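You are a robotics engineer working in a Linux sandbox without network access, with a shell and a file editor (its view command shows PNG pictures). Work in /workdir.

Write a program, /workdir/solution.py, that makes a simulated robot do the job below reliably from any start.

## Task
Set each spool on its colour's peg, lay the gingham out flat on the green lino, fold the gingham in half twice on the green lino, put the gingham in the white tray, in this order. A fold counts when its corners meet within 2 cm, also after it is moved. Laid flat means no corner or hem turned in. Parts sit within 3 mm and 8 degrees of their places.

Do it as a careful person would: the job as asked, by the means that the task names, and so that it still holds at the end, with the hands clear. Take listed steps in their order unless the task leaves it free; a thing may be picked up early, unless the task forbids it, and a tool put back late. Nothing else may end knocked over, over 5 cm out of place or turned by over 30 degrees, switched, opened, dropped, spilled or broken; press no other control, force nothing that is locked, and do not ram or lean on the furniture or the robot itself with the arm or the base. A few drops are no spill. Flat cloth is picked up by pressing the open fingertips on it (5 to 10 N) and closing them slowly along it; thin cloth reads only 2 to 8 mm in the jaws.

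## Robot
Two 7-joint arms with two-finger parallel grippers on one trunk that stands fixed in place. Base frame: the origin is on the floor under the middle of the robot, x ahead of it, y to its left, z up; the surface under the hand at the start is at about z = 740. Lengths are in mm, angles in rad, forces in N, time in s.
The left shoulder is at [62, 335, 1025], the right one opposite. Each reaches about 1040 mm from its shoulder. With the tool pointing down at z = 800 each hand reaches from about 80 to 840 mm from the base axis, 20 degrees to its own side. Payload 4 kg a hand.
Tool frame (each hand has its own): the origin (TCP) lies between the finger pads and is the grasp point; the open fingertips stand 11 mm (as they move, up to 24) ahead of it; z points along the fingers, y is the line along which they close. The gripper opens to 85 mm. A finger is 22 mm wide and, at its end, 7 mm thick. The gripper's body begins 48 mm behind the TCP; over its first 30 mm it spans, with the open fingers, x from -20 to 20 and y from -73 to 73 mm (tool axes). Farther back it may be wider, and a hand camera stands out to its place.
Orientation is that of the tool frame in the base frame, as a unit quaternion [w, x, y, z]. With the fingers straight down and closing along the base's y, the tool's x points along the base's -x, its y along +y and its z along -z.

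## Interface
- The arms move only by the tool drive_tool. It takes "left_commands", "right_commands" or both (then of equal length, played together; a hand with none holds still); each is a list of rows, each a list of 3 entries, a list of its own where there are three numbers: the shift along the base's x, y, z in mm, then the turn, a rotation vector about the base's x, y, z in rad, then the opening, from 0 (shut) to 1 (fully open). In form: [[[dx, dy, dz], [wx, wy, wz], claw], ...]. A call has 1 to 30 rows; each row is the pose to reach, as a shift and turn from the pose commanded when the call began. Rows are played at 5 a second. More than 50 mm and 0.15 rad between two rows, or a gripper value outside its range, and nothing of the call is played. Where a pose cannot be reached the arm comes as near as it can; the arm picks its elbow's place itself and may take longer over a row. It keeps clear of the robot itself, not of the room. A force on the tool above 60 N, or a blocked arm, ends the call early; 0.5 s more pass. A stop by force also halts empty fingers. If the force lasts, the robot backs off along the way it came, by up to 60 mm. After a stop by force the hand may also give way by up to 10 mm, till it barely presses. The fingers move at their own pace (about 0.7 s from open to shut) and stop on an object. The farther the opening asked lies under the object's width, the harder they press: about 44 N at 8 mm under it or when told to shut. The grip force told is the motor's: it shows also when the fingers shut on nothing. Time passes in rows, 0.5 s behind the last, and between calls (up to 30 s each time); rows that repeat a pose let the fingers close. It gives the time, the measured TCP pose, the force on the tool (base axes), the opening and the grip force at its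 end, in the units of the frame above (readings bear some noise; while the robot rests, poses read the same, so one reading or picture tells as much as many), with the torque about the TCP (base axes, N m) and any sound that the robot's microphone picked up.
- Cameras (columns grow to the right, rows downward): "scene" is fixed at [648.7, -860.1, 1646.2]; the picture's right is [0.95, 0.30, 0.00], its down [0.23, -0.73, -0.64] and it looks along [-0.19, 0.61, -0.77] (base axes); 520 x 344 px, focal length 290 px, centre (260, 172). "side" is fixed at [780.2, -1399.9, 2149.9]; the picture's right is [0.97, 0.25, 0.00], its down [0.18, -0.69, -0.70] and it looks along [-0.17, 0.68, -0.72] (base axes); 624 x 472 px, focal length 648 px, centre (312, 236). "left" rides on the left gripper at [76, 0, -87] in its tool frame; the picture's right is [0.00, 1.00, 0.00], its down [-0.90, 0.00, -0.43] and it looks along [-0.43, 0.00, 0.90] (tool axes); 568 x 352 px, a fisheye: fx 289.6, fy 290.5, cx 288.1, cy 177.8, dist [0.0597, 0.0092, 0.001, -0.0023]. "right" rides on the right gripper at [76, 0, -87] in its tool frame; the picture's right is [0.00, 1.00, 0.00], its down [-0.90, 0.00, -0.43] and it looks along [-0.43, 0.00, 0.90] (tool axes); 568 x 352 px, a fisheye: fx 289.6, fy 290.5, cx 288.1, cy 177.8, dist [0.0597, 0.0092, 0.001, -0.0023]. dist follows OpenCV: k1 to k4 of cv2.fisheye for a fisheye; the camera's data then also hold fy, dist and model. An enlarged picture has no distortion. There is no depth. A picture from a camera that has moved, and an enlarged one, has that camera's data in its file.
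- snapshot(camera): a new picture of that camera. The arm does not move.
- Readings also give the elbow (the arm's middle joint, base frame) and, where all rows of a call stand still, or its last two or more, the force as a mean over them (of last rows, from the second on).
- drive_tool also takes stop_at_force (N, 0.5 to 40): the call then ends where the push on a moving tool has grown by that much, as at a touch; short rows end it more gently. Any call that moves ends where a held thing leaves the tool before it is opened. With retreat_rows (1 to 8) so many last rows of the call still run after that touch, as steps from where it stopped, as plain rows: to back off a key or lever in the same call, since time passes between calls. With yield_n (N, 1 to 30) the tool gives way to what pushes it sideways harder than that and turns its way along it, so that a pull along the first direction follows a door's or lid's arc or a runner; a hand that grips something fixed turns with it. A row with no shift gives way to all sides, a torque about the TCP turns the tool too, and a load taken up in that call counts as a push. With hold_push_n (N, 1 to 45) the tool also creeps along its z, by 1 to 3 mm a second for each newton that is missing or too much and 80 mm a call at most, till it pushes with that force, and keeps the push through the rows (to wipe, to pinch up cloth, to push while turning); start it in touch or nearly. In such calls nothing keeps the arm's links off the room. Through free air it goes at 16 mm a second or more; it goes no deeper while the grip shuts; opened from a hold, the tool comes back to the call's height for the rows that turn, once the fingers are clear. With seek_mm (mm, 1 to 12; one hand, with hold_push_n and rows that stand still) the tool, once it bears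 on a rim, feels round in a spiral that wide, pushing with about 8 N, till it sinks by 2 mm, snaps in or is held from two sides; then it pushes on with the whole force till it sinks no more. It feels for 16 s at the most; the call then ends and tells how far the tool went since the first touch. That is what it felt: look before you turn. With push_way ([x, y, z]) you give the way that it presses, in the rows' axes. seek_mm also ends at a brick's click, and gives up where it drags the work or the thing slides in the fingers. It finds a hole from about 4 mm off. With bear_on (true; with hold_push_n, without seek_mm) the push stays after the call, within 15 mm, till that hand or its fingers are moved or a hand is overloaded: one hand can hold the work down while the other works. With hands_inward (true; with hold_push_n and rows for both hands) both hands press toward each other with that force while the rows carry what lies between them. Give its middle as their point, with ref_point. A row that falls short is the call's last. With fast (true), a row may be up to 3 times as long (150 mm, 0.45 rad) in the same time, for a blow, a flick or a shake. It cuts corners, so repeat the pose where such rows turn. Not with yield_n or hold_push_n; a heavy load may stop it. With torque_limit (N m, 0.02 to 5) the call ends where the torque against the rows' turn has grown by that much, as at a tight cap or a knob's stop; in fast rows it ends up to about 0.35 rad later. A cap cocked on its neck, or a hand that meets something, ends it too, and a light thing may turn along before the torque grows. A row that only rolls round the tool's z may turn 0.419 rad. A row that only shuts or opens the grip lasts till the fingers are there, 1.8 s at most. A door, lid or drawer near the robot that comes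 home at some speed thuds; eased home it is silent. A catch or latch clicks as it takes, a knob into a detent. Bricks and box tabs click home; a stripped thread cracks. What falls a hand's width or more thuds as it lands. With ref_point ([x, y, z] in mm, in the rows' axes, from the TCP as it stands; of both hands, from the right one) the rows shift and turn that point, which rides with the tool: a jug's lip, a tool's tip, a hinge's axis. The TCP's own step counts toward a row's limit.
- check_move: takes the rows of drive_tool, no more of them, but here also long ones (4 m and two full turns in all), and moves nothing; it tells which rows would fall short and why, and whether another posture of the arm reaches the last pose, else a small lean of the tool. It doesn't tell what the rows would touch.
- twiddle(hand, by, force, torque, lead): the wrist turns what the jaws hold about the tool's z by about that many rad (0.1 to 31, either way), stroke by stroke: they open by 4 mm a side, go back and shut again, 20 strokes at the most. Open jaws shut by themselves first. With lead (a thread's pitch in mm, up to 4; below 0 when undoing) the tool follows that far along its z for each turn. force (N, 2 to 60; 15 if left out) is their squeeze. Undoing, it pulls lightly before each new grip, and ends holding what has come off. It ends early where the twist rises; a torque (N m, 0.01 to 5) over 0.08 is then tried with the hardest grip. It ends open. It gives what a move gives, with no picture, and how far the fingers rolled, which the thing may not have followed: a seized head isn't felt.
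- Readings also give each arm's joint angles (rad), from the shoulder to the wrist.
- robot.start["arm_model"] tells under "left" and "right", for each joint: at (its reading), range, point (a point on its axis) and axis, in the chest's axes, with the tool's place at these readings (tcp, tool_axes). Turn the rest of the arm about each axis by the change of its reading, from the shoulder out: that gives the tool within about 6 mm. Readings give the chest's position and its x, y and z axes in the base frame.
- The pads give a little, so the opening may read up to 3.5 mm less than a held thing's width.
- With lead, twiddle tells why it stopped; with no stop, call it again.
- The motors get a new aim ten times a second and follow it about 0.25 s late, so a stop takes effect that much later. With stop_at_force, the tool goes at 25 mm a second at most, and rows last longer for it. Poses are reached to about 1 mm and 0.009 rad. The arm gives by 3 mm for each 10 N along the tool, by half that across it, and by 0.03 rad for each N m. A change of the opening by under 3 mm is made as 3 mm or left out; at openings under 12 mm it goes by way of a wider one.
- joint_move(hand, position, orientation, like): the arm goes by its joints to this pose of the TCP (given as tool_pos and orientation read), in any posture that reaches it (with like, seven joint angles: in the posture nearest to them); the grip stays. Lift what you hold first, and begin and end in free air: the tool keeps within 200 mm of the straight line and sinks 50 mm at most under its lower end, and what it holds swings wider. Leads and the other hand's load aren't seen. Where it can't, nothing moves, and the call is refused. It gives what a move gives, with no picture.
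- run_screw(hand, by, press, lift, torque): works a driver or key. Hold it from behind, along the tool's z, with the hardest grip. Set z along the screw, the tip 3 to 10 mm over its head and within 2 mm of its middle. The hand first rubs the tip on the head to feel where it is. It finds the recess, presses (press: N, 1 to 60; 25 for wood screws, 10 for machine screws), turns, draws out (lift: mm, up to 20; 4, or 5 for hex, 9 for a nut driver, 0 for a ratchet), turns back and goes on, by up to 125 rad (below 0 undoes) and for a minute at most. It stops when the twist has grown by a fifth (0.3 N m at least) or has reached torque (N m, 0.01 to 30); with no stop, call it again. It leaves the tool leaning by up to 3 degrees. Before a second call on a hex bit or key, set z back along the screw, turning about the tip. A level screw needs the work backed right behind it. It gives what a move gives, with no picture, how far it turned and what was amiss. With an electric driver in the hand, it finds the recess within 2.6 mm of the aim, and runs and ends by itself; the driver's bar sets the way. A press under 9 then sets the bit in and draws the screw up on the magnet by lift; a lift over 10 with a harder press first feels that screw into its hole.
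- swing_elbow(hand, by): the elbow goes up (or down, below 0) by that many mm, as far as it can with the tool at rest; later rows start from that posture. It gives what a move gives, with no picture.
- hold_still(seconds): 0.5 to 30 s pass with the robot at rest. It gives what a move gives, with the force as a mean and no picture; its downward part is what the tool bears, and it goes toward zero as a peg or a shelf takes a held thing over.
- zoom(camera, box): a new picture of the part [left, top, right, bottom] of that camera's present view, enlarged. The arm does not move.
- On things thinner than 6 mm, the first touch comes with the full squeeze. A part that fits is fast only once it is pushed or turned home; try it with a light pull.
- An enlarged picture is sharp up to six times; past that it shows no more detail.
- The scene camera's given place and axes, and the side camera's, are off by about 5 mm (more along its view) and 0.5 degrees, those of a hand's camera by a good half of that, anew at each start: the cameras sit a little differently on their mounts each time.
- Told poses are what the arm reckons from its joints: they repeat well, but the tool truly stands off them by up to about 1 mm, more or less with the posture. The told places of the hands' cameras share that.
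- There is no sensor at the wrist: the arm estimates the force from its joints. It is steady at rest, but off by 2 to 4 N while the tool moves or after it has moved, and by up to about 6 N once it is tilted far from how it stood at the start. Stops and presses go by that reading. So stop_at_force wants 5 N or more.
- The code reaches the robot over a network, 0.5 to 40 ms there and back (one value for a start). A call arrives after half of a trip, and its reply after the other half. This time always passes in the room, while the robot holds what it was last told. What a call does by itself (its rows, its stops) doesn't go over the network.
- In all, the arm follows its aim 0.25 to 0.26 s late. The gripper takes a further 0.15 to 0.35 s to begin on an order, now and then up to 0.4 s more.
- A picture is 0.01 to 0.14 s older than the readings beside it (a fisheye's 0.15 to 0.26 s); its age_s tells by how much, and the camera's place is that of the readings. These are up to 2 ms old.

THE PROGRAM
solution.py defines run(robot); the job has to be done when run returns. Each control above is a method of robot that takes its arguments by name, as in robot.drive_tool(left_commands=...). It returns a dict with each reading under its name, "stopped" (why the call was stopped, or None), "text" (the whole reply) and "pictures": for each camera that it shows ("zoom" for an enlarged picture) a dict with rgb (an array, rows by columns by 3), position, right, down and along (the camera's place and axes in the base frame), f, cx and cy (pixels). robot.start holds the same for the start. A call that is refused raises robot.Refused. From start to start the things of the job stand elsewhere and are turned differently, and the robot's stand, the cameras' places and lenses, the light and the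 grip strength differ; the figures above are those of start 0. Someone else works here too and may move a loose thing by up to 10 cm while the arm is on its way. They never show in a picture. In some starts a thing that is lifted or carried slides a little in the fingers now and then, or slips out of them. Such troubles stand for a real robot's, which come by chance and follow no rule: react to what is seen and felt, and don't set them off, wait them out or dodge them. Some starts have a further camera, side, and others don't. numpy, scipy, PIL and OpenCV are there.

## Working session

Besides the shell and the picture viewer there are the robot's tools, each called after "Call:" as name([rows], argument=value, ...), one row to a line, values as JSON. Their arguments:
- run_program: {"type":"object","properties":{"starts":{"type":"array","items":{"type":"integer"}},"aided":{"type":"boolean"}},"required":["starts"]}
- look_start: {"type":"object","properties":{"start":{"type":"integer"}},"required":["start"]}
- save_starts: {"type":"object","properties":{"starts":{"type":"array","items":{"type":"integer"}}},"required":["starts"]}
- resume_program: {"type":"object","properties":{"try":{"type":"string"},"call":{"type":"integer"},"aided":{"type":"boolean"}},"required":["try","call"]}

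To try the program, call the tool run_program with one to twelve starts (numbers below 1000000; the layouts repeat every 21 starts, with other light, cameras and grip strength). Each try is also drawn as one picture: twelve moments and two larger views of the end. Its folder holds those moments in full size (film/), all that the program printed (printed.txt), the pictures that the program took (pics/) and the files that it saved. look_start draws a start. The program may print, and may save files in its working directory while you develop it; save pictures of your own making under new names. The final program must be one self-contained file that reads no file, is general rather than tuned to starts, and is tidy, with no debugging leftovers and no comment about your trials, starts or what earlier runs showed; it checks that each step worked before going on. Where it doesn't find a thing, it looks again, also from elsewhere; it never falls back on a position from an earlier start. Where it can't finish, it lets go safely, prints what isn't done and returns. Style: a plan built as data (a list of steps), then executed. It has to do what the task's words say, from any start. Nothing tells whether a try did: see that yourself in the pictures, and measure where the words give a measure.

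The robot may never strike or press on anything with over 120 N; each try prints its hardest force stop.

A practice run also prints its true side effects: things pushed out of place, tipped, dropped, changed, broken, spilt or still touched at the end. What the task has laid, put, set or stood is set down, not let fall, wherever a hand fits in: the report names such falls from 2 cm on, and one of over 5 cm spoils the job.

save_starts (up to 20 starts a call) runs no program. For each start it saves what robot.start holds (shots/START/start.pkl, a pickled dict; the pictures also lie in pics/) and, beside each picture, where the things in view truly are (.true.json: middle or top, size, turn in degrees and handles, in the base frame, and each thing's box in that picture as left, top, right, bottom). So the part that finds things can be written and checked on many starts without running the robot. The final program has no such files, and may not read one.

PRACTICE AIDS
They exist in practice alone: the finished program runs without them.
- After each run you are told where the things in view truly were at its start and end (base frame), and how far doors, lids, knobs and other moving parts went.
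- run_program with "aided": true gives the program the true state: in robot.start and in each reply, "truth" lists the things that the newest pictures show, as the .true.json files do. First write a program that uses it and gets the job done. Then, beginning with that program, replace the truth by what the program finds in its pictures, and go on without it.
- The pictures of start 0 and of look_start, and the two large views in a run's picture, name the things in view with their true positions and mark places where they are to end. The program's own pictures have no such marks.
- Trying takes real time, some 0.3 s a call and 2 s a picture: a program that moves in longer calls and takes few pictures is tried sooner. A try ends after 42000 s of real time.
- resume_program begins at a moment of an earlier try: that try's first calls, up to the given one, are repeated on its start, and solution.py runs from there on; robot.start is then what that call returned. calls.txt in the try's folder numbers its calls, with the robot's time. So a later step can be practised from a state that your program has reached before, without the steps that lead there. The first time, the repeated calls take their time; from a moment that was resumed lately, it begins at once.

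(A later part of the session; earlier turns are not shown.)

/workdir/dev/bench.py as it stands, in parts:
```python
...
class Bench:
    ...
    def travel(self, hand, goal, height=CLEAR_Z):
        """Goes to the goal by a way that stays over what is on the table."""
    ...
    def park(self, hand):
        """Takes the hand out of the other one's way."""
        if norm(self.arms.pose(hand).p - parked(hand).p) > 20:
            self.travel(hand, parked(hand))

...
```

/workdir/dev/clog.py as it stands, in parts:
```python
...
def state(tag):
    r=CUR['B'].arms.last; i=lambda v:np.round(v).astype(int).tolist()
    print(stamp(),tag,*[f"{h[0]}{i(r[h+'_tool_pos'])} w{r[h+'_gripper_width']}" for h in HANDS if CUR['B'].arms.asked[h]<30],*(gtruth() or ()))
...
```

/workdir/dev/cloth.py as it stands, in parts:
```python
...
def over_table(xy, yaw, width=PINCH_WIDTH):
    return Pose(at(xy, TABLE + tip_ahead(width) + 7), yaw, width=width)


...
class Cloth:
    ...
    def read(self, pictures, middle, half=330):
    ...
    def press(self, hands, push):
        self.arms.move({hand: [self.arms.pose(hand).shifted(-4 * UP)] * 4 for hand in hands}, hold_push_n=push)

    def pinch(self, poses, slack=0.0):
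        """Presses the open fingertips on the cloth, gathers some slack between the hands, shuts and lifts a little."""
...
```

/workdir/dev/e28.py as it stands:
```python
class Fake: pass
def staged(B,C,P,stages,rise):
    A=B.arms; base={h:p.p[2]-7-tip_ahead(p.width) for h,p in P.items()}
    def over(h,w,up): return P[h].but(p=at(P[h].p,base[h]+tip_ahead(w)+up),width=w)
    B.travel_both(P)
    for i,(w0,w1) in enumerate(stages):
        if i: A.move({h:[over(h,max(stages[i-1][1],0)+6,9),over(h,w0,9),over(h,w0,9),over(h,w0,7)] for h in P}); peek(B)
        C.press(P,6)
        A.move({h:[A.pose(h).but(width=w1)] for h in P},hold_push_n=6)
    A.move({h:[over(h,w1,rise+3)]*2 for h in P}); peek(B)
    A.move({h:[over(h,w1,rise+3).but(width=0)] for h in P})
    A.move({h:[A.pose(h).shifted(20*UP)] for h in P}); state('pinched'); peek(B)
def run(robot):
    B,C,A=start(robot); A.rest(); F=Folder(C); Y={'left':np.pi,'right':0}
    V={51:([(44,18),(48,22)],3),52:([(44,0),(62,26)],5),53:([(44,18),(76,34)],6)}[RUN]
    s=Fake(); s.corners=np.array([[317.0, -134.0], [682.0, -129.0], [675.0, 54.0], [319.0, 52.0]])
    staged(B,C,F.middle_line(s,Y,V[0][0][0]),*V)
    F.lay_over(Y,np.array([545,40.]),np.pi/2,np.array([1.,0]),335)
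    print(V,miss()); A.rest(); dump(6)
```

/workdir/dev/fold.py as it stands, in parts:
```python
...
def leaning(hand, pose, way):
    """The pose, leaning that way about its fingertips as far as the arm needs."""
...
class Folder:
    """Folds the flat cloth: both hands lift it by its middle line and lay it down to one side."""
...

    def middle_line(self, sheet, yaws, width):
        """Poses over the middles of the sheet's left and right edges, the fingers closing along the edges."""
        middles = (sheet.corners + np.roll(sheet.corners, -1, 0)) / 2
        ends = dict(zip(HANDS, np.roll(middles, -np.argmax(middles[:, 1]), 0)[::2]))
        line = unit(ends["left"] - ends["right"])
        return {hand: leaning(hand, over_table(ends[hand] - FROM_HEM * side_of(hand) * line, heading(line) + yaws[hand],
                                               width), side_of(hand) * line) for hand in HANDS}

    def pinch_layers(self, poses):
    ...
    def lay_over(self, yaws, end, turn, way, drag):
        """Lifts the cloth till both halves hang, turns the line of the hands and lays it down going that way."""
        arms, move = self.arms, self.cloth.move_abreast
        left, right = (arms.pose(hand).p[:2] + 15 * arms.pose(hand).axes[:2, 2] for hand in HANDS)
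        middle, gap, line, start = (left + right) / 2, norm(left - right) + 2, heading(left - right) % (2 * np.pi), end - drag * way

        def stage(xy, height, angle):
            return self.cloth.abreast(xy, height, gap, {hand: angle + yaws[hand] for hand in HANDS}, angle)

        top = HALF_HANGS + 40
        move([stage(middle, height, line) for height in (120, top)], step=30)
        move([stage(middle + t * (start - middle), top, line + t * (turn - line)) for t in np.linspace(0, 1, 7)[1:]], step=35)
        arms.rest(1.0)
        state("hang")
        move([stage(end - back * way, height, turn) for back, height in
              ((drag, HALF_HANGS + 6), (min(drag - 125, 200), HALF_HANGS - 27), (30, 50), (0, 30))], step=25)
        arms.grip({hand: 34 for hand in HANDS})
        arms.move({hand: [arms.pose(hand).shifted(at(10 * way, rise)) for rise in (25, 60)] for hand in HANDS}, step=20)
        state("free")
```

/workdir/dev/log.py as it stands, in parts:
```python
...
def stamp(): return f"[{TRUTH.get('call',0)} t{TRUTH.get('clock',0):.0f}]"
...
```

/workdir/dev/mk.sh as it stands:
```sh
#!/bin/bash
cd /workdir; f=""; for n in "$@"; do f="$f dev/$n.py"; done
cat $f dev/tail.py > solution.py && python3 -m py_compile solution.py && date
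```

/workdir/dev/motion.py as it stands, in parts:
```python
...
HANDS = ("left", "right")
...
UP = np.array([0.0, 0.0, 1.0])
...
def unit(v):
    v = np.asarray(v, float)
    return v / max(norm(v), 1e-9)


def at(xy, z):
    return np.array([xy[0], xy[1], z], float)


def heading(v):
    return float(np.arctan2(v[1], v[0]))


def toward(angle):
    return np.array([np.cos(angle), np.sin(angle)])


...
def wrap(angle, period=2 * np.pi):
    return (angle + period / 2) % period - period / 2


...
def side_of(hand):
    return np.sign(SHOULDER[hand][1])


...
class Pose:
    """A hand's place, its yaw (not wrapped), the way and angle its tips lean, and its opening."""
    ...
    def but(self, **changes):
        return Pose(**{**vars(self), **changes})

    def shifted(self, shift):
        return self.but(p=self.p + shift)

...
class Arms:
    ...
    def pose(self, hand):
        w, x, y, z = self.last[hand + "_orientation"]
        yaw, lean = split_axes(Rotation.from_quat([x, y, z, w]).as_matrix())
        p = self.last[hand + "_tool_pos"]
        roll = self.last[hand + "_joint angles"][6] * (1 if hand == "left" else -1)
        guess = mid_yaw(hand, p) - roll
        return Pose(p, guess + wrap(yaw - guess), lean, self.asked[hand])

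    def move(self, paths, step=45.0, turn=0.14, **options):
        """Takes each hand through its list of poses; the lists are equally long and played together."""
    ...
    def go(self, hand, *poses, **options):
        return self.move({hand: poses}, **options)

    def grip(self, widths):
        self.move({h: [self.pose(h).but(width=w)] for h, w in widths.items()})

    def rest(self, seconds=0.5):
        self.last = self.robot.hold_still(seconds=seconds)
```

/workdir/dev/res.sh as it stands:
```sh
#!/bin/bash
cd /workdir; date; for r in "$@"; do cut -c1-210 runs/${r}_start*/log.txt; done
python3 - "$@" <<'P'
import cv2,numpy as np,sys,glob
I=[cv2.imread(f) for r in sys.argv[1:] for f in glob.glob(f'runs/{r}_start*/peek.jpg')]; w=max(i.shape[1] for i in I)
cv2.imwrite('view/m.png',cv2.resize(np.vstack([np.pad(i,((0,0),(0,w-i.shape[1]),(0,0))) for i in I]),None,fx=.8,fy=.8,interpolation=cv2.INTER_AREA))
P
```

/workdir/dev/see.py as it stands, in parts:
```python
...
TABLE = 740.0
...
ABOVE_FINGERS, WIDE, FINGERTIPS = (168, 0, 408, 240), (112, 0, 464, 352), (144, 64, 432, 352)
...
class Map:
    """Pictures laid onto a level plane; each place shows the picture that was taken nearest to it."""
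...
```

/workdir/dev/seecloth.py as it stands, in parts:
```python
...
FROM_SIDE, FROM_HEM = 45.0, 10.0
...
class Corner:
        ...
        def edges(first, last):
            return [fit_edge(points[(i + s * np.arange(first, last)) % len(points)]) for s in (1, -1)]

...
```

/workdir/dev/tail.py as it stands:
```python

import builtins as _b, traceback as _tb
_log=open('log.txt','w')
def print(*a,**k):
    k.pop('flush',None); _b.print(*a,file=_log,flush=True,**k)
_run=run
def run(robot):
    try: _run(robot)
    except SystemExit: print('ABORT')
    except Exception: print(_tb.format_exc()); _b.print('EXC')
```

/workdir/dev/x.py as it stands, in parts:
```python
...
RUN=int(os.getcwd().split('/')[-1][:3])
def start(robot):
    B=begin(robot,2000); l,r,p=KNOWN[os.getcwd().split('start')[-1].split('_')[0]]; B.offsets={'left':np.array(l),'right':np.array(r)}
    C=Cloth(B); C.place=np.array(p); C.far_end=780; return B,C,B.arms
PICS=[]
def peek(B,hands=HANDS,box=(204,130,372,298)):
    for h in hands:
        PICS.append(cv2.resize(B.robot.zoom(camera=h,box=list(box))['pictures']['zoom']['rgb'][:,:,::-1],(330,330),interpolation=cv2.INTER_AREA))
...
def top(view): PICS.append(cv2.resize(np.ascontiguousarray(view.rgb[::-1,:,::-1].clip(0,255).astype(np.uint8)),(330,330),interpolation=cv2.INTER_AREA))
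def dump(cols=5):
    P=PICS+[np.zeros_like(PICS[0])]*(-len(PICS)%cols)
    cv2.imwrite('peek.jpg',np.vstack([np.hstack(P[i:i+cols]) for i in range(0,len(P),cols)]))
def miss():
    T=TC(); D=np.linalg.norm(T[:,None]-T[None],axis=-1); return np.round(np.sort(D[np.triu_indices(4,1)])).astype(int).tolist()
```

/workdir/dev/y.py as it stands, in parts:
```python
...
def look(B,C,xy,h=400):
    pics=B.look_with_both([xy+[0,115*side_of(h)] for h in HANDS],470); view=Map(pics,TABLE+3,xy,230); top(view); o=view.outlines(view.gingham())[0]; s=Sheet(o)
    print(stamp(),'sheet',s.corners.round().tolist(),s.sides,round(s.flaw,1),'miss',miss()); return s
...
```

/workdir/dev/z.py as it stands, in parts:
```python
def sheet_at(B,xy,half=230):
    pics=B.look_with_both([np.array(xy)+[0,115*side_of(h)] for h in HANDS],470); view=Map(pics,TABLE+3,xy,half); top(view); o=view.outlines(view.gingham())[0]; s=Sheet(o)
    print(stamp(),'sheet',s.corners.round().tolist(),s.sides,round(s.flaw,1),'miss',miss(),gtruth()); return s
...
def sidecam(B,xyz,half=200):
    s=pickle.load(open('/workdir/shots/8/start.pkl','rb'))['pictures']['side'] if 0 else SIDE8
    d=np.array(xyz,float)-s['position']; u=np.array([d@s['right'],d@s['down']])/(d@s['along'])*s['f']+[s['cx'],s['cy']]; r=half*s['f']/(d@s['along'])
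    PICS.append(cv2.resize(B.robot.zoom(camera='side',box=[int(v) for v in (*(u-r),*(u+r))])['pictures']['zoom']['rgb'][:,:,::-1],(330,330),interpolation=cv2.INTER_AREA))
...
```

```bash
cd /workdir && dev/res.sh 054 055
```

```text
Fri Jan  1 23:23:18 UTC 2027
[6 t325] sheet [[394.0, -55.0], [586.0, -55.0], [583.0, 133.0], [399.0, 136.0]] [192.4 188.6 184.6 190.7] 12.6 miss [5, 15, 16, 20, 25, 28] ([[393, -41, 741], [395, -45, 742], [404, -57, 744], [419, -52, 741]],
[11 t334] shut r[582, 40, 767] w2.0 [[407, -40, 741], [409, -44, 742], [421, -56, 745], [432, -51, 741]] 0.25
[13 t335] lift r[580, 39, 788] w2.0 [[406, -40, 741], [408, -44, 742], [420, -56, 745], [431, -52, 741]] 0.25
[15 t338] z110 r[557, 40, 851] w2.0 [[415, -40, 741], [418, -44, 742], [430, -55, 745], [441, -51, 741]] 0.21
[18 t340] z160 r[536, 39, 900] w2.0 [[445, -42, 741], [448, -46, 742], [461, -57, 743], [475, -52, 741]] 0.16
[21 t342] z225 r[510, 39, 965] w2.0 [[500, 10, 741], [490, 10, 741], [509, -6, 761], [545, 18, 766]] 0.08
[24 t346] turned r[410, -210, 955] w2.0 [[506, -48, 741], [479, -37, 746], [369, -245, 754], [370, -263, 761]] 0.16
[26 t348] rim r[456, -363, 875] w2.0 [[520, -95, 741], [447, -96, 741], [374, -263, 741], [393, -318, 743]] 0.24
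[28 t351] in r[500, -511, 776] w2.0 [[582, -223, 741], [519, -239, 742], [363, -386, 747], [364, -389, 745]] 0.33
[31 t354] free [[582, -223, 741], [519, -238, 743], [363, -386, 747], [364, -389, 745]] 0.33
[4, 65, 215, 216, 273, 274] ([[582, -223, 741], [519, -238, 743], [363, -386, 747], [364, -389, 745]], 0.33) [476.0, -430.0, 755.0]
[6 t325] sheet [[394.0, -54.0], [586.0, -55.0], [584.0, 133.0], [399.0, 136.0]] [192.6 188.5 184.2 190.6] 12.6 miss [5, 15, 16, 20, 25, 28] ([[393, -41, 741], [395, -45, 742], [404, -57, 744], [419, -52, 741]],
[11 t334] shut r[575, 40, 767] w2.0 [[404, -40, 741], [406, -45, 742], [416, -56, 744], [430, -52, 741]] 0.26
[13 t335] lift r[573, 40, 788] w2.0 [[400, -40, 741], [402, -44, 742], [412, -55, 744], [425, -51, 741]] 0.25
[19 t342] turned r[403, -190, 851] w2.0 [[359, -42, 741], [355, -43, 742], [339, -52, 744], [342, -65, 741]] 0.2
[23 t345] rim r[455, -364, 850] w2.0 [[336, -233, 741], [332, -236, 742], [326, -257, 744], [332, -261, 741]] 0.23
[25 t347] in r[500, -511, 776] w2.0 [[375, -350, 745], [372, -352, 747], [363, -379, 748], [369, -378, 745]] 0.27
[28 t350] free [[375, -350, 745], [372, -352, 747], [363, -378, 748], [369, -378, 745]] 0.27
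[4, 7, 26, 28, 29, 31] ([[375, -350, 745], [372, -352, 747], [363, -378, 748], [369, -378, 745]], 0.27) [476.0, -430.0, 755.0]
```

View /workdir/view/m.png

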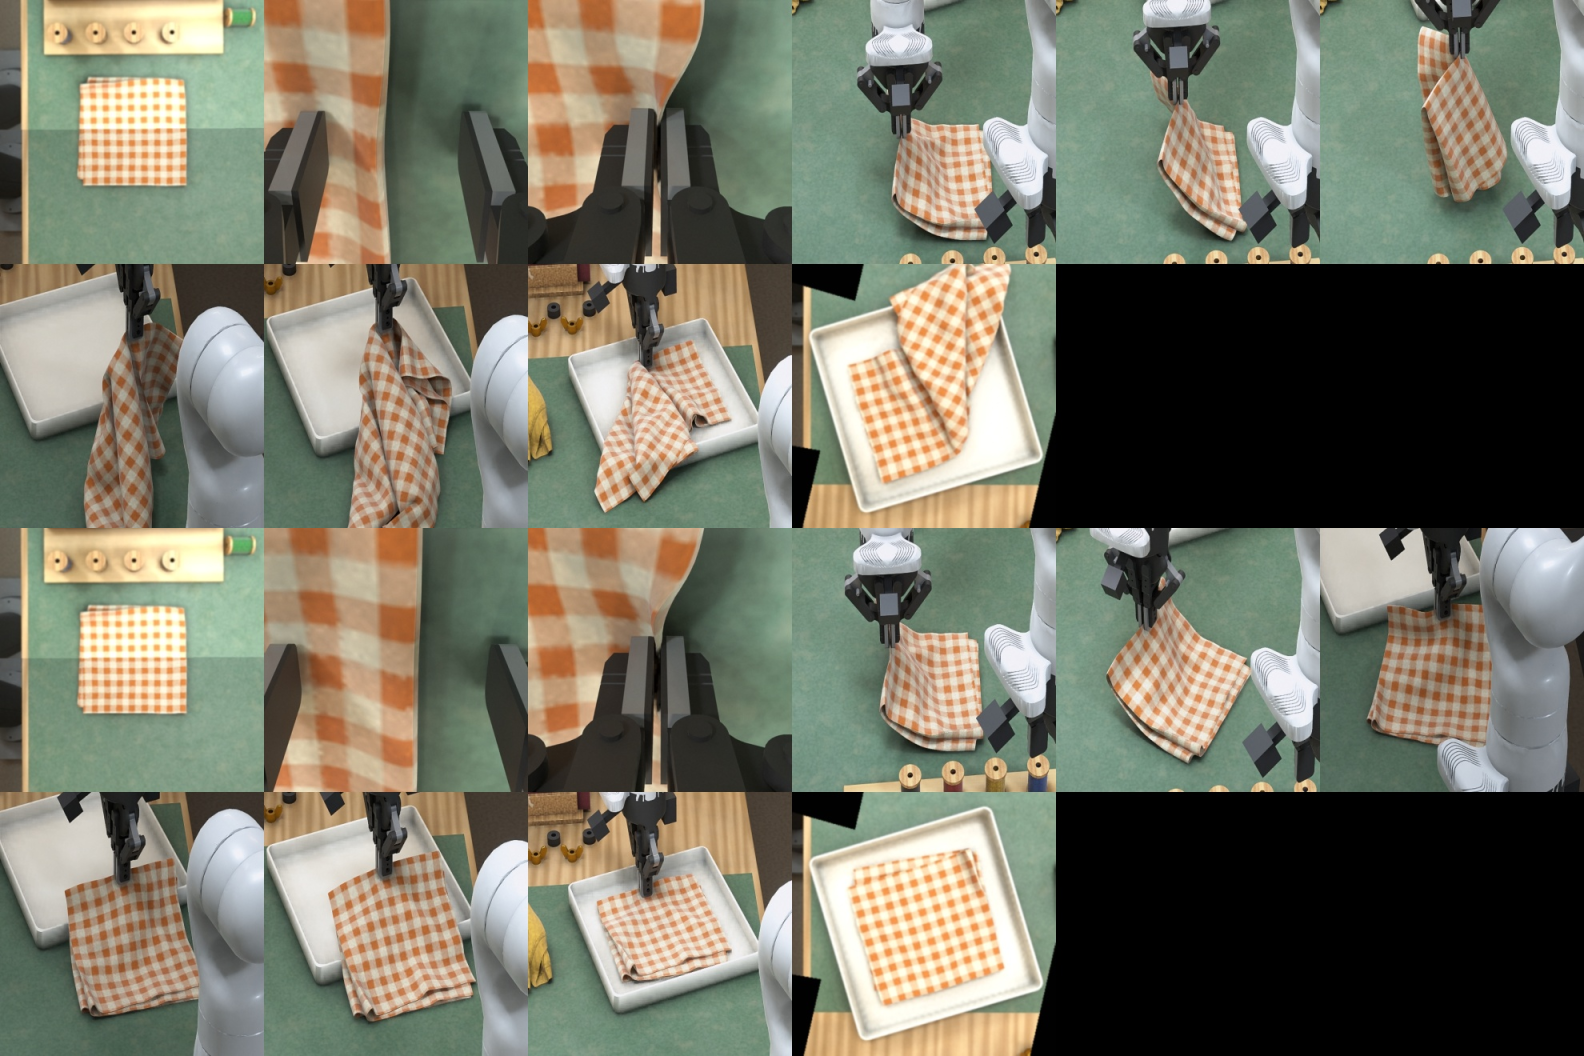

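```bash
cd /workdir
cat > dev/e30.py <<'E'
def transfer(B,C,A,regrip,H):
    h='right'; W,inner=40,22; s=Fake(); s.corners=np.array([[394.0, -54.0], [586.0, -55.0], [584.0, 133.0], [399.0, 136.0]]); B.park('left')
    mids=(s.corners+np.roll(s.corners,-1,0))/2; i=np.argmax(mids[:,0]); edge=mids[i]; out=unit(edge-mids[(i+2)%4]); t=heading(out)
    P=over_table(edge-(inner+2-W/2)*out,t+1.5*np.pi,W).shifted(6*UP)
    B.travel(h,P); C.press([h],6); A.move({h:[A.pose(h).but(width=0)]},hold_push_n=6); state('shut')
    g=A.pose(h)
    if regrip:
        up=g.shifted(at(-20*out,22)); A.go(h,g.shifted(at(-4*out,14)),up,step=10); peek(B,[h]); A.go(h,up.but(width=16)); peek(B,[h])
        A.go(h,up.but(p=at(up.p,TABLE+24+5),width=16),step=10); A.grip({h:0}); state('regrip')
    peek(B,[h]); g=A.pose(h); tray=np.array([476,-430.]); a=np.radians(-73); d=toward(a)
    def on(s,z): return Pose(at(tray+s*d,TABLE+z),a+1.5*np.pi,width=0)
    A.go(h,g.but(p=at(g.p[:2]+20*out,TABLE+H)),step=22); state('lift'); g=A.pose(h)
    B.go(h,g.but(p=g.p+[10,-70,0],yaw=g.yaw-0.55),on(-250,H).but(yaw=g.yaw-1.3),step=22); state('turned')
    B.go(h,on(-150,H),step=22); sidecam(B,at(tray-200*d,800),150)
    B.go(h,on(-70,H),on(20,H),on(60,50),on(80 if regrip else 88,34),step=22); state('in')
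    A.grip({h:34}); A.go(h,A.pose(h).shifted(at(8*d,25)),A.pose(h).shifted(at(8*d,70)),step=20); state('free')
    top(Map([B.look(h,tray,400,box=WIDE)],TABLE+8,tray,190)); print(miss()); dump(6)
def run(robot):
    B,C,A=start(robot); A.rest()
    if RUN<58: return transfer(B,C,A,*{56:(True,80),57:(False,72)}[RUN])
    F=Folder(C); Y={'left':np.pi,'right':0}
    V={58:([(76,36)],-1),59:([(82,46)],2)}[RUN]
    s=Fake(); s.corners=np.array([[317.0, -134.0], [682.0, -129.0], [675.0, 54.0], [319.0, 52.0]])
    staged(B,C,F.middle_line(s,Y,V[0][0][0]),*V)
    F.lay_over(Y,np.array([545,40.]),np.pi/2,np.array([1.,0]),335)
    print(V,miss()); A.rest(); dump(6)
E
sed -i '/^def run/,$d' dev/e28.py; dev/mk.sh motion see seecloth bench cloth fold log clog x z e28 e30
```

```text
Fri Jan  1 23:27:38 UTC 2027
```

Call:
resume_program(try="053_start8", call=154, aided=true)

```text
start 8: the program ran to its end; ended at 352 s after 22 calls; force stops 0; side effects: none; picture: runs/056_start8/film.png
truly, at the start (base frame, mm): red linen spool middle [493.0, 207.0, 769.0], turned -90.0 degrees; green linen spool middle [641.0, 231.0, 769.0], turned -14.0 degrees; blue linen spool middle [373.0, 207.0, 769.0], turned -90.0 degrees; yellow linen spool middle [433.0, 207.0, 769.0], turned -90.0 degrees; black linen spool middle [553.0, 207.0, 769.0], turned -90.0 degrees; gingham middle [778.0, 235.0, 759.0], its own corners [[781.0, 200.0, 742.0], [794.0, 108.0, 756.0], [798.0, 100.0, 763.0], [672.0, 289.0, 741.0]], 27% lying open; green lino top [590.0, -85.0, 740.0], turned -90.0 degrees; fabric tray top [476.0, -430.0, 744.0], turned -73.0 degrees; thread stand middle [493.0, 295.0, 772.0], turned -90.0 degrees; thread board middle [493.0, 255.0, 744.0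], turned -90.0 degrees; white tray middle [476.0, -430.0, 755.0], turned -73.0 degrees; yellow painting t-shirt middle [766.0, -410.0, 775.0], its own corners (two of the hem, then the upper outer ends) [[847.0, -415.0, 742.0], [771.0, -433.0, 741.0], [750.0, -312.0, 741.0], [827.0, -483.0, 743.0]], the middle of its top edge [674.0, -357.0, 742.0], 17% lying open
truly, at the end (base frame, mm): red linen spool middle [493.0, 207.0, 769.0], turned -90.0 degrees; green linen spool middle [672.0, 236.0, 754.0], turned -90.0 degrees; blue linen spool middle [373.0, 207.0, 769.0], turned -90.0 degrees; yellow linen spool middle [433.0, 207.0, 769.0], turned -90.0 degrees; black linen spool middle [553.0, 207.0, 769.0], turned -90.0 degrees; gingham middle [491.0, -435.0, 748.0], its own corners [[409.0, -344.0, 745.0], [404.0, -344.0, 747.0], [369.0, -389.0, 746.0], [400.0, -364.0, 745.0]], 28% lying open; green lino top [590.0, -85.0, 740.0], turned -90.0 degrees; fabric tray top [476.0, -430.0, 744.0], turned -73.0 degrees; white tray middle [476.0, -430.0, 755.0], turned -73.0 degrees; thread stand middle [493.0, 295.0, 772.0], turned -90.0 degrees; wing nut middle [627.0, -620.0, 751.0], turned -10.0 degrees; thread board middle [493.0, 255.0, 744.0], turned -90.0 degrees; black collar middle [595.0, -665.0, 746.0], turned -90.0 degrees; yellow painting t-shirt middle [766.0, -410.0, 775.0], its own corners (two of the hem, then the upper outer ends) [[847.0, -415.0, 742.0], [771.0, -433.0, 741.0], [750.0, -312.0, 741.0], [827.0, -483.0, 743.0]], the middle of its top edge [674.0, -357.0, 742.0], 17% lying open; wing nut middle [692.0, -620.0, 751.0], turned 7.0 degrees; black collar middle [660.0, -665.0, 746.0], turned -90.0 degrees
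```

Call:
resume_program(try="053_start8", call=154, aided=true)

```text
start 8: the program ran to its end; ended at 346 s after 16 calls; force stops 0; side effects: none; picture: runs/057_start8/film.png
truly, at the start (base frame, mm): red linen spool middle [493.0, 207.0, 769.0], turned -90.0 degrees; green linen spool middle [641.0, 231.0, 769.0], turned -14.0 degrees; blue linen spool middle [373.0, 207.0, 769.0], turned -90.0 degrees; yellow linen spool middle [433.0, 207.0, 769.0], turned -90.0 degrees; black linen spool middle [553.0, 207.0, 769.0], turned -90.0 degrees; gingham middle [778.0, 235.0, 759.0], its own corners [[781.0, 200.0, 742.0], [794.0, 108.0, 756.0], [798.0, 100.0, 763.0], [672.0, 289.0, 741.0]], 27% lying open; green lino top [590.0, -85.0, 740.0], turned -90.0 degrees; fabric tray top [476.0, -430.0, 744.0], turned -73.0 degrees; thread stand middle [493.0, 295.0, 772.0], turned -90.0 degrees; thread board middle [493.0, 255.0, 744.0], turned -90.0 degrees; white tray middle [476.0, -430.0, 755.0], turned -73.0 degrees; yellow painting t-shirt middle [766.0, -410.0, 775.0], its own corners (two of the hem, then the upper outer ends) [[847.0, -415.0, 742.0], [771.0, -433.0, 741.0], [750.0, -312.0, 741.0], [827.0, -483.0, 743.0]], the middle of its top edge [674.0, -357.0, 742.0], 17% lying open
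truly, at the end (base frame, mm): red linen spool middle [493.0, 207.0, 769.0], turned -90.0 degrees; green linen spool middle [672.0, 236.0, 754.0], turned -90.0 degrees; blue linen spool middle [373.0, 207.0, 769.0], turned -90.0 degrees; yellow linen spool middle [433.0, 207.0, 769.0], turned -90.0 degrees; black linen spool middle [553.0, 207.0, 769.0], turned -90.0 degrees; gingham middle [476.0, -432.0, 748.0], its own corners [[376.0, -354.0, 745.0], [374.0, -355.0, 747.0], [365.0, -382.0, 748.0], [370.0, -380.0, 745.0]], 27% lying open; green lino top [590.0, -85.0, 740.0], turned -90.0 degrees; fabric tray top [476.0, -430.0, 744.0], turned -73.0 degrees; white tray middle [476.0, -430.0, 755.0], turned -73.0 degrees; thread stand middle [493.0, 295.0, 772.0], turned -90.0 degrees; wing nut middle [627.0, -620.0, 751.0], turned -10.0 degrees; thread board middle [493.0, 255.0, 744.0], turned -90.0 degrees; black collar middle [595.0, -665.0, 746.0], turned -90.0 degrees; yellow painting t-shirt middle [766.0, -410.0, 775.0], its own corners (two of the hem, then the upper outer ends) [[847.0, -415.0, 742.0], [771.0, -433.0, 741.0], [750.0, -312.0, 741.0], [827.0, -483.0, 743.0]], the middle of its top edge [674.0, -357.0, 742.0], 17% lying open; wing nut middle [692.0, -620.0, 751.0], turned 7.0 degrees; black collar middle [660.0, -665.0, 746.0], turned -90.0 degrees
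```

Call:
resume_program(try="035_start8", call=131, aided=true)

```text
start 8: the program ran to its end; ended at 310 s after 18 calls; force stops 0; side effects: none; picture: runs/058_start8/film.png
truly, at the start (base frame, mm): red linen spool middle [493.0, 207.0, 769.0], turned -90.0 degrees; green linen spool middle [641.0, 231.0, 769.0], turned -14.0 degrees; blue linen spool middle [373.0, 207.0, 769.0], turned -90.0 degrees; yellow linen spool middle [433.0, 207.0, 769.0], turned -90.0 degrees; black linen spool middle [553.0, 207.0, 769.0], turned -90.0 degrees; gingham middle [778.0, 235.0, 759.0], its own corners [[781.0, 200.0, 742.0], [794.0, 108.0, 756.0], [798.0, 100.0, 763.0], [672.0, 289.0, 741.0]], 27% lying open; green lino top [590.0, -85.0, 740.0], turned -90.0 degrees; fabric tray top [476.0, -430.0, 744.0], turned -73.0 degrees; thread stand middle [493.0, 295.0, 772.0], turned -90.0 degrees; thread board middle [493.0, 255.0, 744.0], turned -90.0 degrees; white tray middle [476.0, -430.0, 755.0], turned -73.0 degrees; yellow painting t-shirt middle [766.0, -410.0, 775.0], its own corners (two of the hem, then the upper outer ends) [[847.0, -415.0, 742.0], [771.0, -433.0, 741.0], [750.0, -312.0, 741.0], [827.0, -483.0, 743.0]], the middle of its top edge [674.0, -357.0, 742.0], 17% lying open
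truly, at the end (base frame, mm): red linen spool middle [493.0, 207.0, 769.0], turned -90.0 degrees; green linen spool middle [672.0, 236.0, 754.0], turned -90.0 degrees; blue linen spool middle [373.0, 207.0, 769.0], turned -90.0 degrees; yellow linen spool middle [433.0, 207.0, 769.0], turned -90.0 degrees; black linen spool middle [553.0, 207.0, 769.0], turned -90.0 degrees; gingham middle [482.0, 35.0, 744.0], its own corners [[382.0, -42.0, 741.0], [394.0, -51.0, 744.0], [403.0, -65.0, 744.0], [407.0, -53.0, 741.0]], 27% lying open; green lino top [590.0, -85.0, 740.0], turned -90.0 degrees; fabric tray top [476.0, -430.0, 744.0], turned -73.0 degrees; thread board middle [493.0, 255.0, 744.0], turned -90.0 degrees; thread stand middle [493.0, 295.0, 772.0], turned -90.0 degrees; white tray middle [476.0, -430.0, 755.0], turned -73.0 degrees; binding leaflet middle [982.0, 150.0, 873.0], turned -90.0 degrees; yellow painting t-shirt middle [766.0, -410.0, 775.0], its own corners (two of the hem, then the upper outer ends) [[847.0, -415.0, 742.0], [771.0, -433.0, 741.0], [750.0, -312.0, 741.0], [827.0, -483.0, 743.0]], the middle of its top edge [674.0, -357.0, 742.0], 17% lying open
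```

Call:
resume_program(try="035_start8", call=131, aided=true)

```text
start 8: the program ran to its end; ended at 310 s after 18 calls; force stops 0; side effects: none; picture: runs/059_start8/film.png
truly, at the start (base frame, mm): red linen spool middle [493.0, 207.0, 769.0], turned -90.0 degrees; green linen spool middle [641.0, 231.0, 769.0], turned -14.0 degrees; blue linen spool middle [373.0, 207.0, 769.0], turned -90.0 degrees; yellow linen spool middle [433.0, 207.0, 769.0], turned -90.0 degrees; black linen spool middle [553.0, 207.0, 769.0], turned -90.0 degrees; gingham middle [778.0, 235.0, 759.0], its own corners [[781.0, 200.0, 742.0], [794.0, 108.0, 756.0], [798.0, 100.0, 763.0], [672.0, 289.0, 741.0]], 27% lying open; green lino top [590.0, -85.0, 740.0], turned -90.0 degrees; fabric tray top [476.0, -430.0, 744.0], turned -73.0 degrees; thread stand middle [493.0, 295.0, 772.0], turned -90.0 degrees; thread board middle [493.0, 255.0, 744.0], turned -90.0 degrees; white tray middle [476.0, -430.0, 755.0], turned -73.0 degrees; yellow painting t-shirt middle [766.0, -410.0, 775.0], its own corners (two of the hem, then the upper outer ends) [[847.0, -415.0, 742.0], [771.0, -433.0, 741.0], [750.0, -312.0, 741.0], [827.0, -483.0, 743.0]], the middle of its top edge [674.0, -357.0, 742.0], 17% lying open
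truly, at the end (base frame, mm): red linen spool middle [493.0, 207.0, 769.0], turned -90.0 degrees; green linen spool middle [672.0, 236.0, 754.0], turned -90.0 degrees; blue linen spool middle [373.0, 207.0, 769.0], turned -90.0 degrees; yellow linen spool middle [433.0, 207.0, 769.0], turned -90.0 degrees; black linen spool middle [553.0, 207.0, 769.0], turned -90.0 degrees; gingham middle [487.0, 32.0, 744.0], its own corners [[395.0, -53.0, 741.0], [395.0, -51.0, 743.0], [404.0, -64.0, 744.0], [445.0, -34.0, 741.0]], 26% lying open; green lino top [590.0, -85.0, 740.0], turned -90.0 degrees; fabric tray top [476.0, -430.0, 744.0], turned -73.0 degrees; thread board middle [493.0, 255.0, 744.0], turned -90.0 degrees; thread stand middle [493.0, 295.0, 772.0], turned -90.0 degrees; white tray middle [476.0, -430.0, 755.0], turned -73.0 degrees; binding leaflet middle [982.0, 150.0, 873.0], turned -90.0 degrees; yellow painting t-shirt middle [766.0, -410.0, 775.0], its own corners (two of the hem, then the upper outer ends) [[847.0, -415.0, 742.0], [771.0, -433.0, 741.0], [750.0, -312.0, 741.0], [827.0, -483.0, 743.0]], the middle of its top edge [674.0, -357.0, 742.0], 17% lying open
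```

```bash
cd /workdir && dev/res.sh 056 057 058 059 | grep -v "NOT OK"
```

```text
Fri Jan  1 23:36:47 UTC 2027
[5 t330] shut r[582, 40, 768] w2.0 [[405, -40, 741], [407, -44, 742], [417, -55, 745], [431, -52, 741]] 0.26
[11 t335] regrip r[562, 40, 770] w3.2 [[403, -40, 741], [405, -44, 742], [416, -56, 744], [428, -52, 741]] 0.24
[13 t337] lift r[582, 40, 819] w2.8 [[438, -29, 741], [440, -33, 742], [450, -46, 743], [464, -40, 741]] 0.21
[14 t340] turned r[402, -192, 819] w2.8 [[407, -31, 741], [402, -31, 742], [363, -43, 741], [386, -49, 741]] 0.22
[17 t345] in r[500, -506, 774] w3.2 [[409, -345, 745], [403, -345, 747], [370, -390, 745], [400, -365, 745]] 0.26
[19 t348] free [[409, -344, 745], [404, -344, 747], [369, -389, 746], [400, -364, 745]] 0.28
[5, 20, 22, 40, 57, 60]
[5 t330] shut r[582, 40, 768] w2.0 [[405, -40, 741], [407, -44, 742], [417, -55, 745], [431, -52, 741]] 0.26
[7 t331] lift r[602, 39, 808] w2.0 [[428, -38, 741], [430, -42, 742], [446, -53, 744], [453, -50, 741]] 0.24
[8 t335] turned r[403, -191, 812] w2.0 [[385, -14, 741], [380, -14, 742], [364, -25, 744], [365, -34, 741]] 0.23
[11 t340] in r[501, -514, 774] w2.0 [[376, -354, 745], [374, -355, 747], [365, -382, 748], [370, -380, 745]] 0.27
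[13 t342] free [[376, -354, 745], [374, -355, 747], [365, -382, 748], [370, -380, 745]] 0.27
[3, 6, 25, 27, 28, 30]
[9 t296] pinched l[495, 45, 780] w3.6 r[497, -123, 780] w4.0 [[651, -126, 741], [350, -130, 741], [350, -135, 742], [639, -129, 748]] 0.42
[14 t302] hang l[211, 124, 962] w3.6 r[210, -45, 962] w4.0 [[217, -43, 773], [205, -49, 789], [193, -55, 792], [237, -42, 794]] 0.05
[17 t309] free [[382, -42, 741], [394, -51, 744], [403, -65, 744], [407, -53, 741]] 0.27
([(76, 36)], -1) [13, 13, 15, 17, 27, 31]
[9 t295] pinched l[495, 44, 784] w3.6 r[498, -123, 784] w4.4 [[641, -133, 742], [356, -135, 741], [354, -139, 742], [626, -136, 748]] 0.41
[14 t301] hang l[209, 126, 961] w4.0 r[210, -44, 962] w4.4 [[221, -52, 786], [207, -50, 787], [197, -56, 792], [240, -53, 809]] 0.05
[17 t309] free [[395, -53, 741], [395, -51, 743], [404, -64, 744], [445, -34, 741]] 0.26
([(82, 46)], 2) [3, 15, 16, 51, 53, 53]
```

View /workdir/view/m.png

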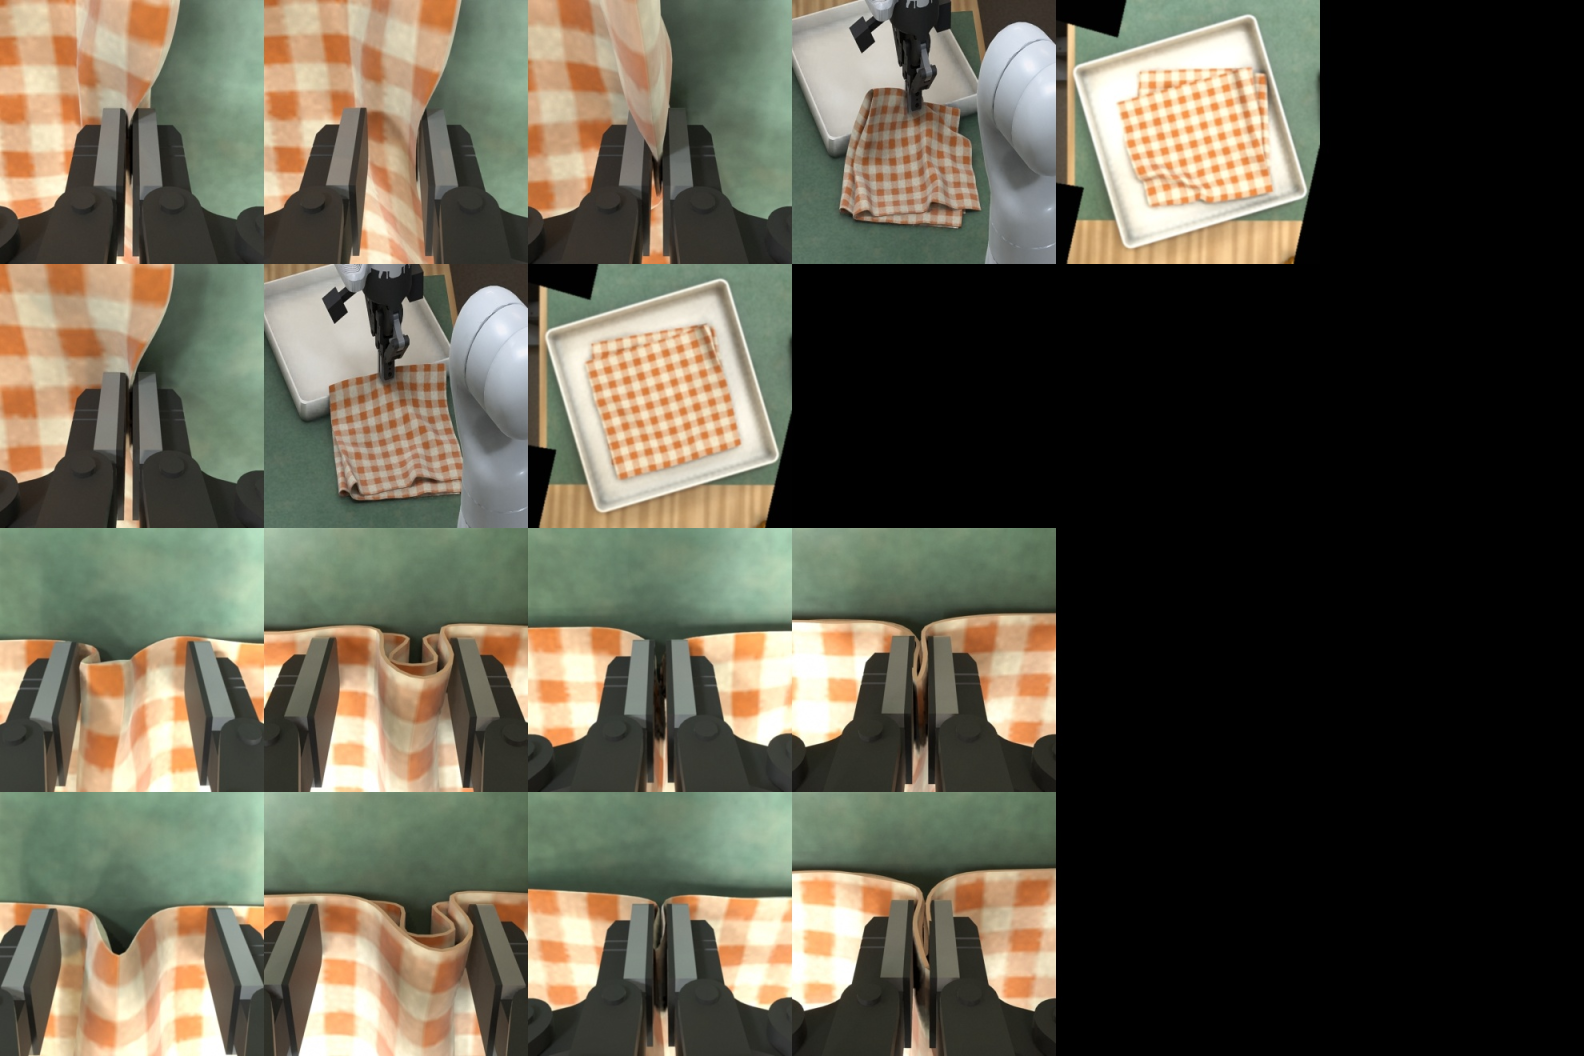

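```bash
cd /workdir
cut -c1-200 runs/041_start8/log.txt | head -20
```

```text
[5 t246] sheet [[328.0, -221.0], [706.0, -226.0], [700.0, 128.0], [329.0, 131.0]] [378.1 354.4 370.8 351.3] 5.4 miss [354, 356, 366, 369, 507, 515]
[9 t260] pinched l[691, -50, 786] w3.2 r[338, -44, 788] w2.8 [[331, 101, 741], [327, -189, 743], [703, -196, 741], [705, 89, 746]] 0.82
[14 t265] hang l[678, -232, 944] w3.2 r[322, -231, 944] w2.8 [[319, -233, 771], [321, -238, 772], [695, -255, 781], [686, -221, 779]] 0.07
[15 t269] laid l[681, 51, 770] w3.2 r[320, 51, 770] w3.2 [[314, -95, 741], [315, -98, 745], [691, -97, 742], [689, -90, 741]] 0.46
[17 t272] free [[314, -95, 741], [315, -98, 744], [690, -97, 742], [688, -90, 741]] 0.5
[24 t277] sheet [[299.0, -99.0], [694.0, -97.0], [690.0, 66.0], [294.0, 78.0]] [395.1 163.2 396.1 176.9] 4.8 miss [4, 7, 373, 374, 375, 376]
[28 t293] pinched l[493, 62, 786] w4.4 r[496, -87, 788] w4.8 [[352, -97, 741], [353, -100, 744], [654, -99, 742], [658, -88, 741]] 0.4
[33 t298] hang l[321, 8, 946] w4.4 r[320, -142, 946] w4.8 [[313, -149, 772], [310, -150, 778], [345, -148, 761], [318, -127, 749]] 0.05
[34 t302] laid l[600, 8, 770] w4.8 r[601, -142, 772] w5.2 [[452, -152, 744], [454, -153, 747], [453, -159, 741], [428, -130, 748]] 0.24
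[36 t305] free [[440, -145, 744], [442, -147, 747], [441, -152, 741], [417, -122, 748]] 0.27
[43 t313] sheet [[415.0, -149.0], [625.0, -159.0], [634.0, 19.0], [439.0, 32.0]] [211.1 178.1 195.5 182.6] 26.0 miss [4, 8, 8, 33, 35, 39]
```

View /workdir/runs/041_start8/peek.jpg

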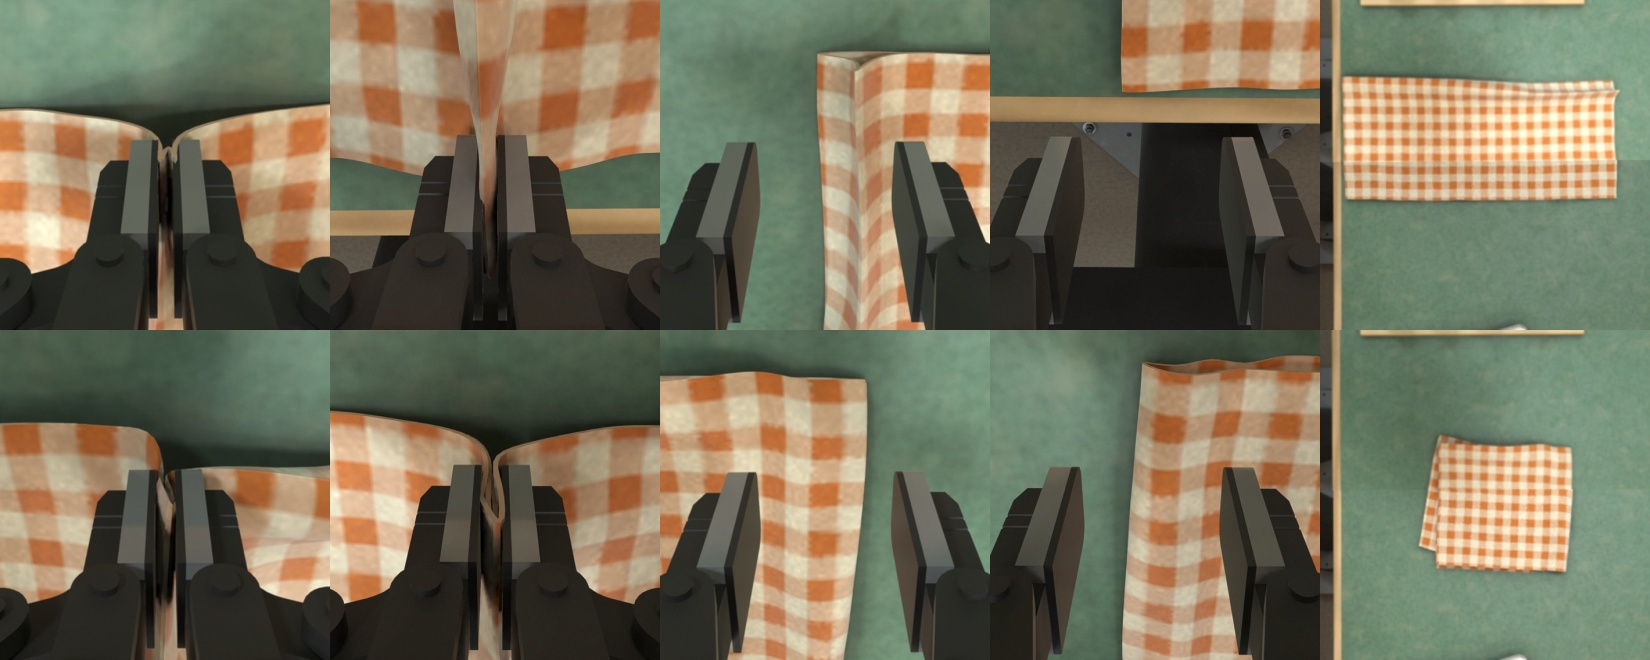

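```bash
cd /workdir && python3 - <<'P'
s=open('dev/fold.py').read()
s=s.replace('''    def middle_line(self, sheet, yaws, width):
        """Poses over the middles of the sheet's left and right edges, the fingers closing along the edges."""
        middles = (sheet.corners + np.roll(sheet.corners, -1, 0)) / 2
        ends = dict(zip(HANDS, np.roll(middles, -np.argmax(middles[:, 1]), 0)[::2]))
        line = unit(ends["left"] - ends["right"])
        return {hand: leaning(hand, over_table(ends[hand] - FROM_HEM * side_of(hand) * line, heading(line) + yaws[hand],
                                               width), side_of(hand) * line) for hand in HANDS}
''','''    def middle_line(self, sheet, turn, yaws, width):
        """Poses over the middles of two opposite edges, the left hand's lying that way, the fingers closing along them."""
        middles = (sheet.corners + np.roll(sheet.corners, -1, 0)) / 2
        ends = dict(zip(HANDS, np.roll(middles, -np.argmax(middles @ toward(turn)), 0)[::2]))
        line = unit(ends["left"] - ends["right"])
        turn += wrap(heading(line) - turn)
        return {hand: leaning(hand, over_table(ends[hand] - FROM_HEM * side_of(hand) * line, turn + yaws[hand], width),
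                              side_of(hand) * line) for hand in HANDS}
''')
s=s.replace("heading(left - right) % (2 * np.pi)","turn + wrap(heading(left - right) - turn)")
s+='''
    def tow(self, sheet, tray, way):
        """Takes the folded cloth by its far edge and tows it over the rim into the tray."""
        hand, arms = "right", self.arms
        middles = (sheet.corners + np.roll(sheet.corners, -1, 0)) / 2
        edge, rear = np.roll(middles, -np.argmax(middles[:, 0]), 0)[::2]
        facing = heading(edge - rear)
        self.bench.park("left")
        self.cloth.pinch({hand: over_table(edge - 4 * toward(facing), facing + 1.5 * np.pi).shifted(6 * UP)})
        xy, goal, path = arms.pose(hand).p[:2], tray + 86 * way, []
        while (left := (goal - xy) @ way) > 1:
            steer = np.clip(wrap(heading(goal - max(left - 110, 0) * way - xy) - facing), -0.78, 0.78)
            step = min(20.0, left)
            xy, facing = xy + step * toward(facing + steer), facing + step * np.sin(steer) / 130
            height = min(np.interp(left - step, [0, 25, 70], [34, 50, 74]), 58 + 8 * len(path))
            path.append(Pose(at(xy, TABLE + height), facing + 1.5 * np.pi, width=0))
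        self.bench.go(hand, *path)
        state("towed")
        arms.grip({hand: 34})
        arms.go(hand, *[arms.pose(hand).shifted(at(8 * way, rise)) for rise in (25, 70)], step=20)
        state("in tray")
'''
open('dev/fold.py','w').write(s)
P
cat > dev/e31.py <<'E'
def run(robot):
    B,C,A=start(robot); A.rest(); F=Folder(C); Y={'left':np.pi,'right':np.pi}
    s=sheet_at(B,C.place); PICS.pop()
    C.pinch(F.middle_line(s,0,Y,{60:44,61:62}[RUN])); peek(B)
    F.lay_over(Y,np.array([520,50.]),0.0,np.array([0,1.]),290)
    s=sheet_at(B,(520,-20)); Y={'left':np.pi,'right':0}
    C.pinch(F.middle_line(s,np.pi/2,Y,77)); peek(B)
    F.lay_over(Y,np.array([505,60.]),np.pi/2,np.array([1.,0]),305)
    s=sheet_at(B,(440,60)); dump(4); A.rest(); print('towing from',stamp())
    tray=np.array([476,-430.]); F.tow(s,tray,toward(np.radians(-73)))
    top(Map([B.look('right',tray,400,box=WIDE)],TABLE+8,tray,190)); print(miss()); dump(4)
E
dev/mk.sh motion see seecloth bench cloth fold log clog x z e31
```

```text
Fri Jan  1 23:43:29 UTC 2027
```

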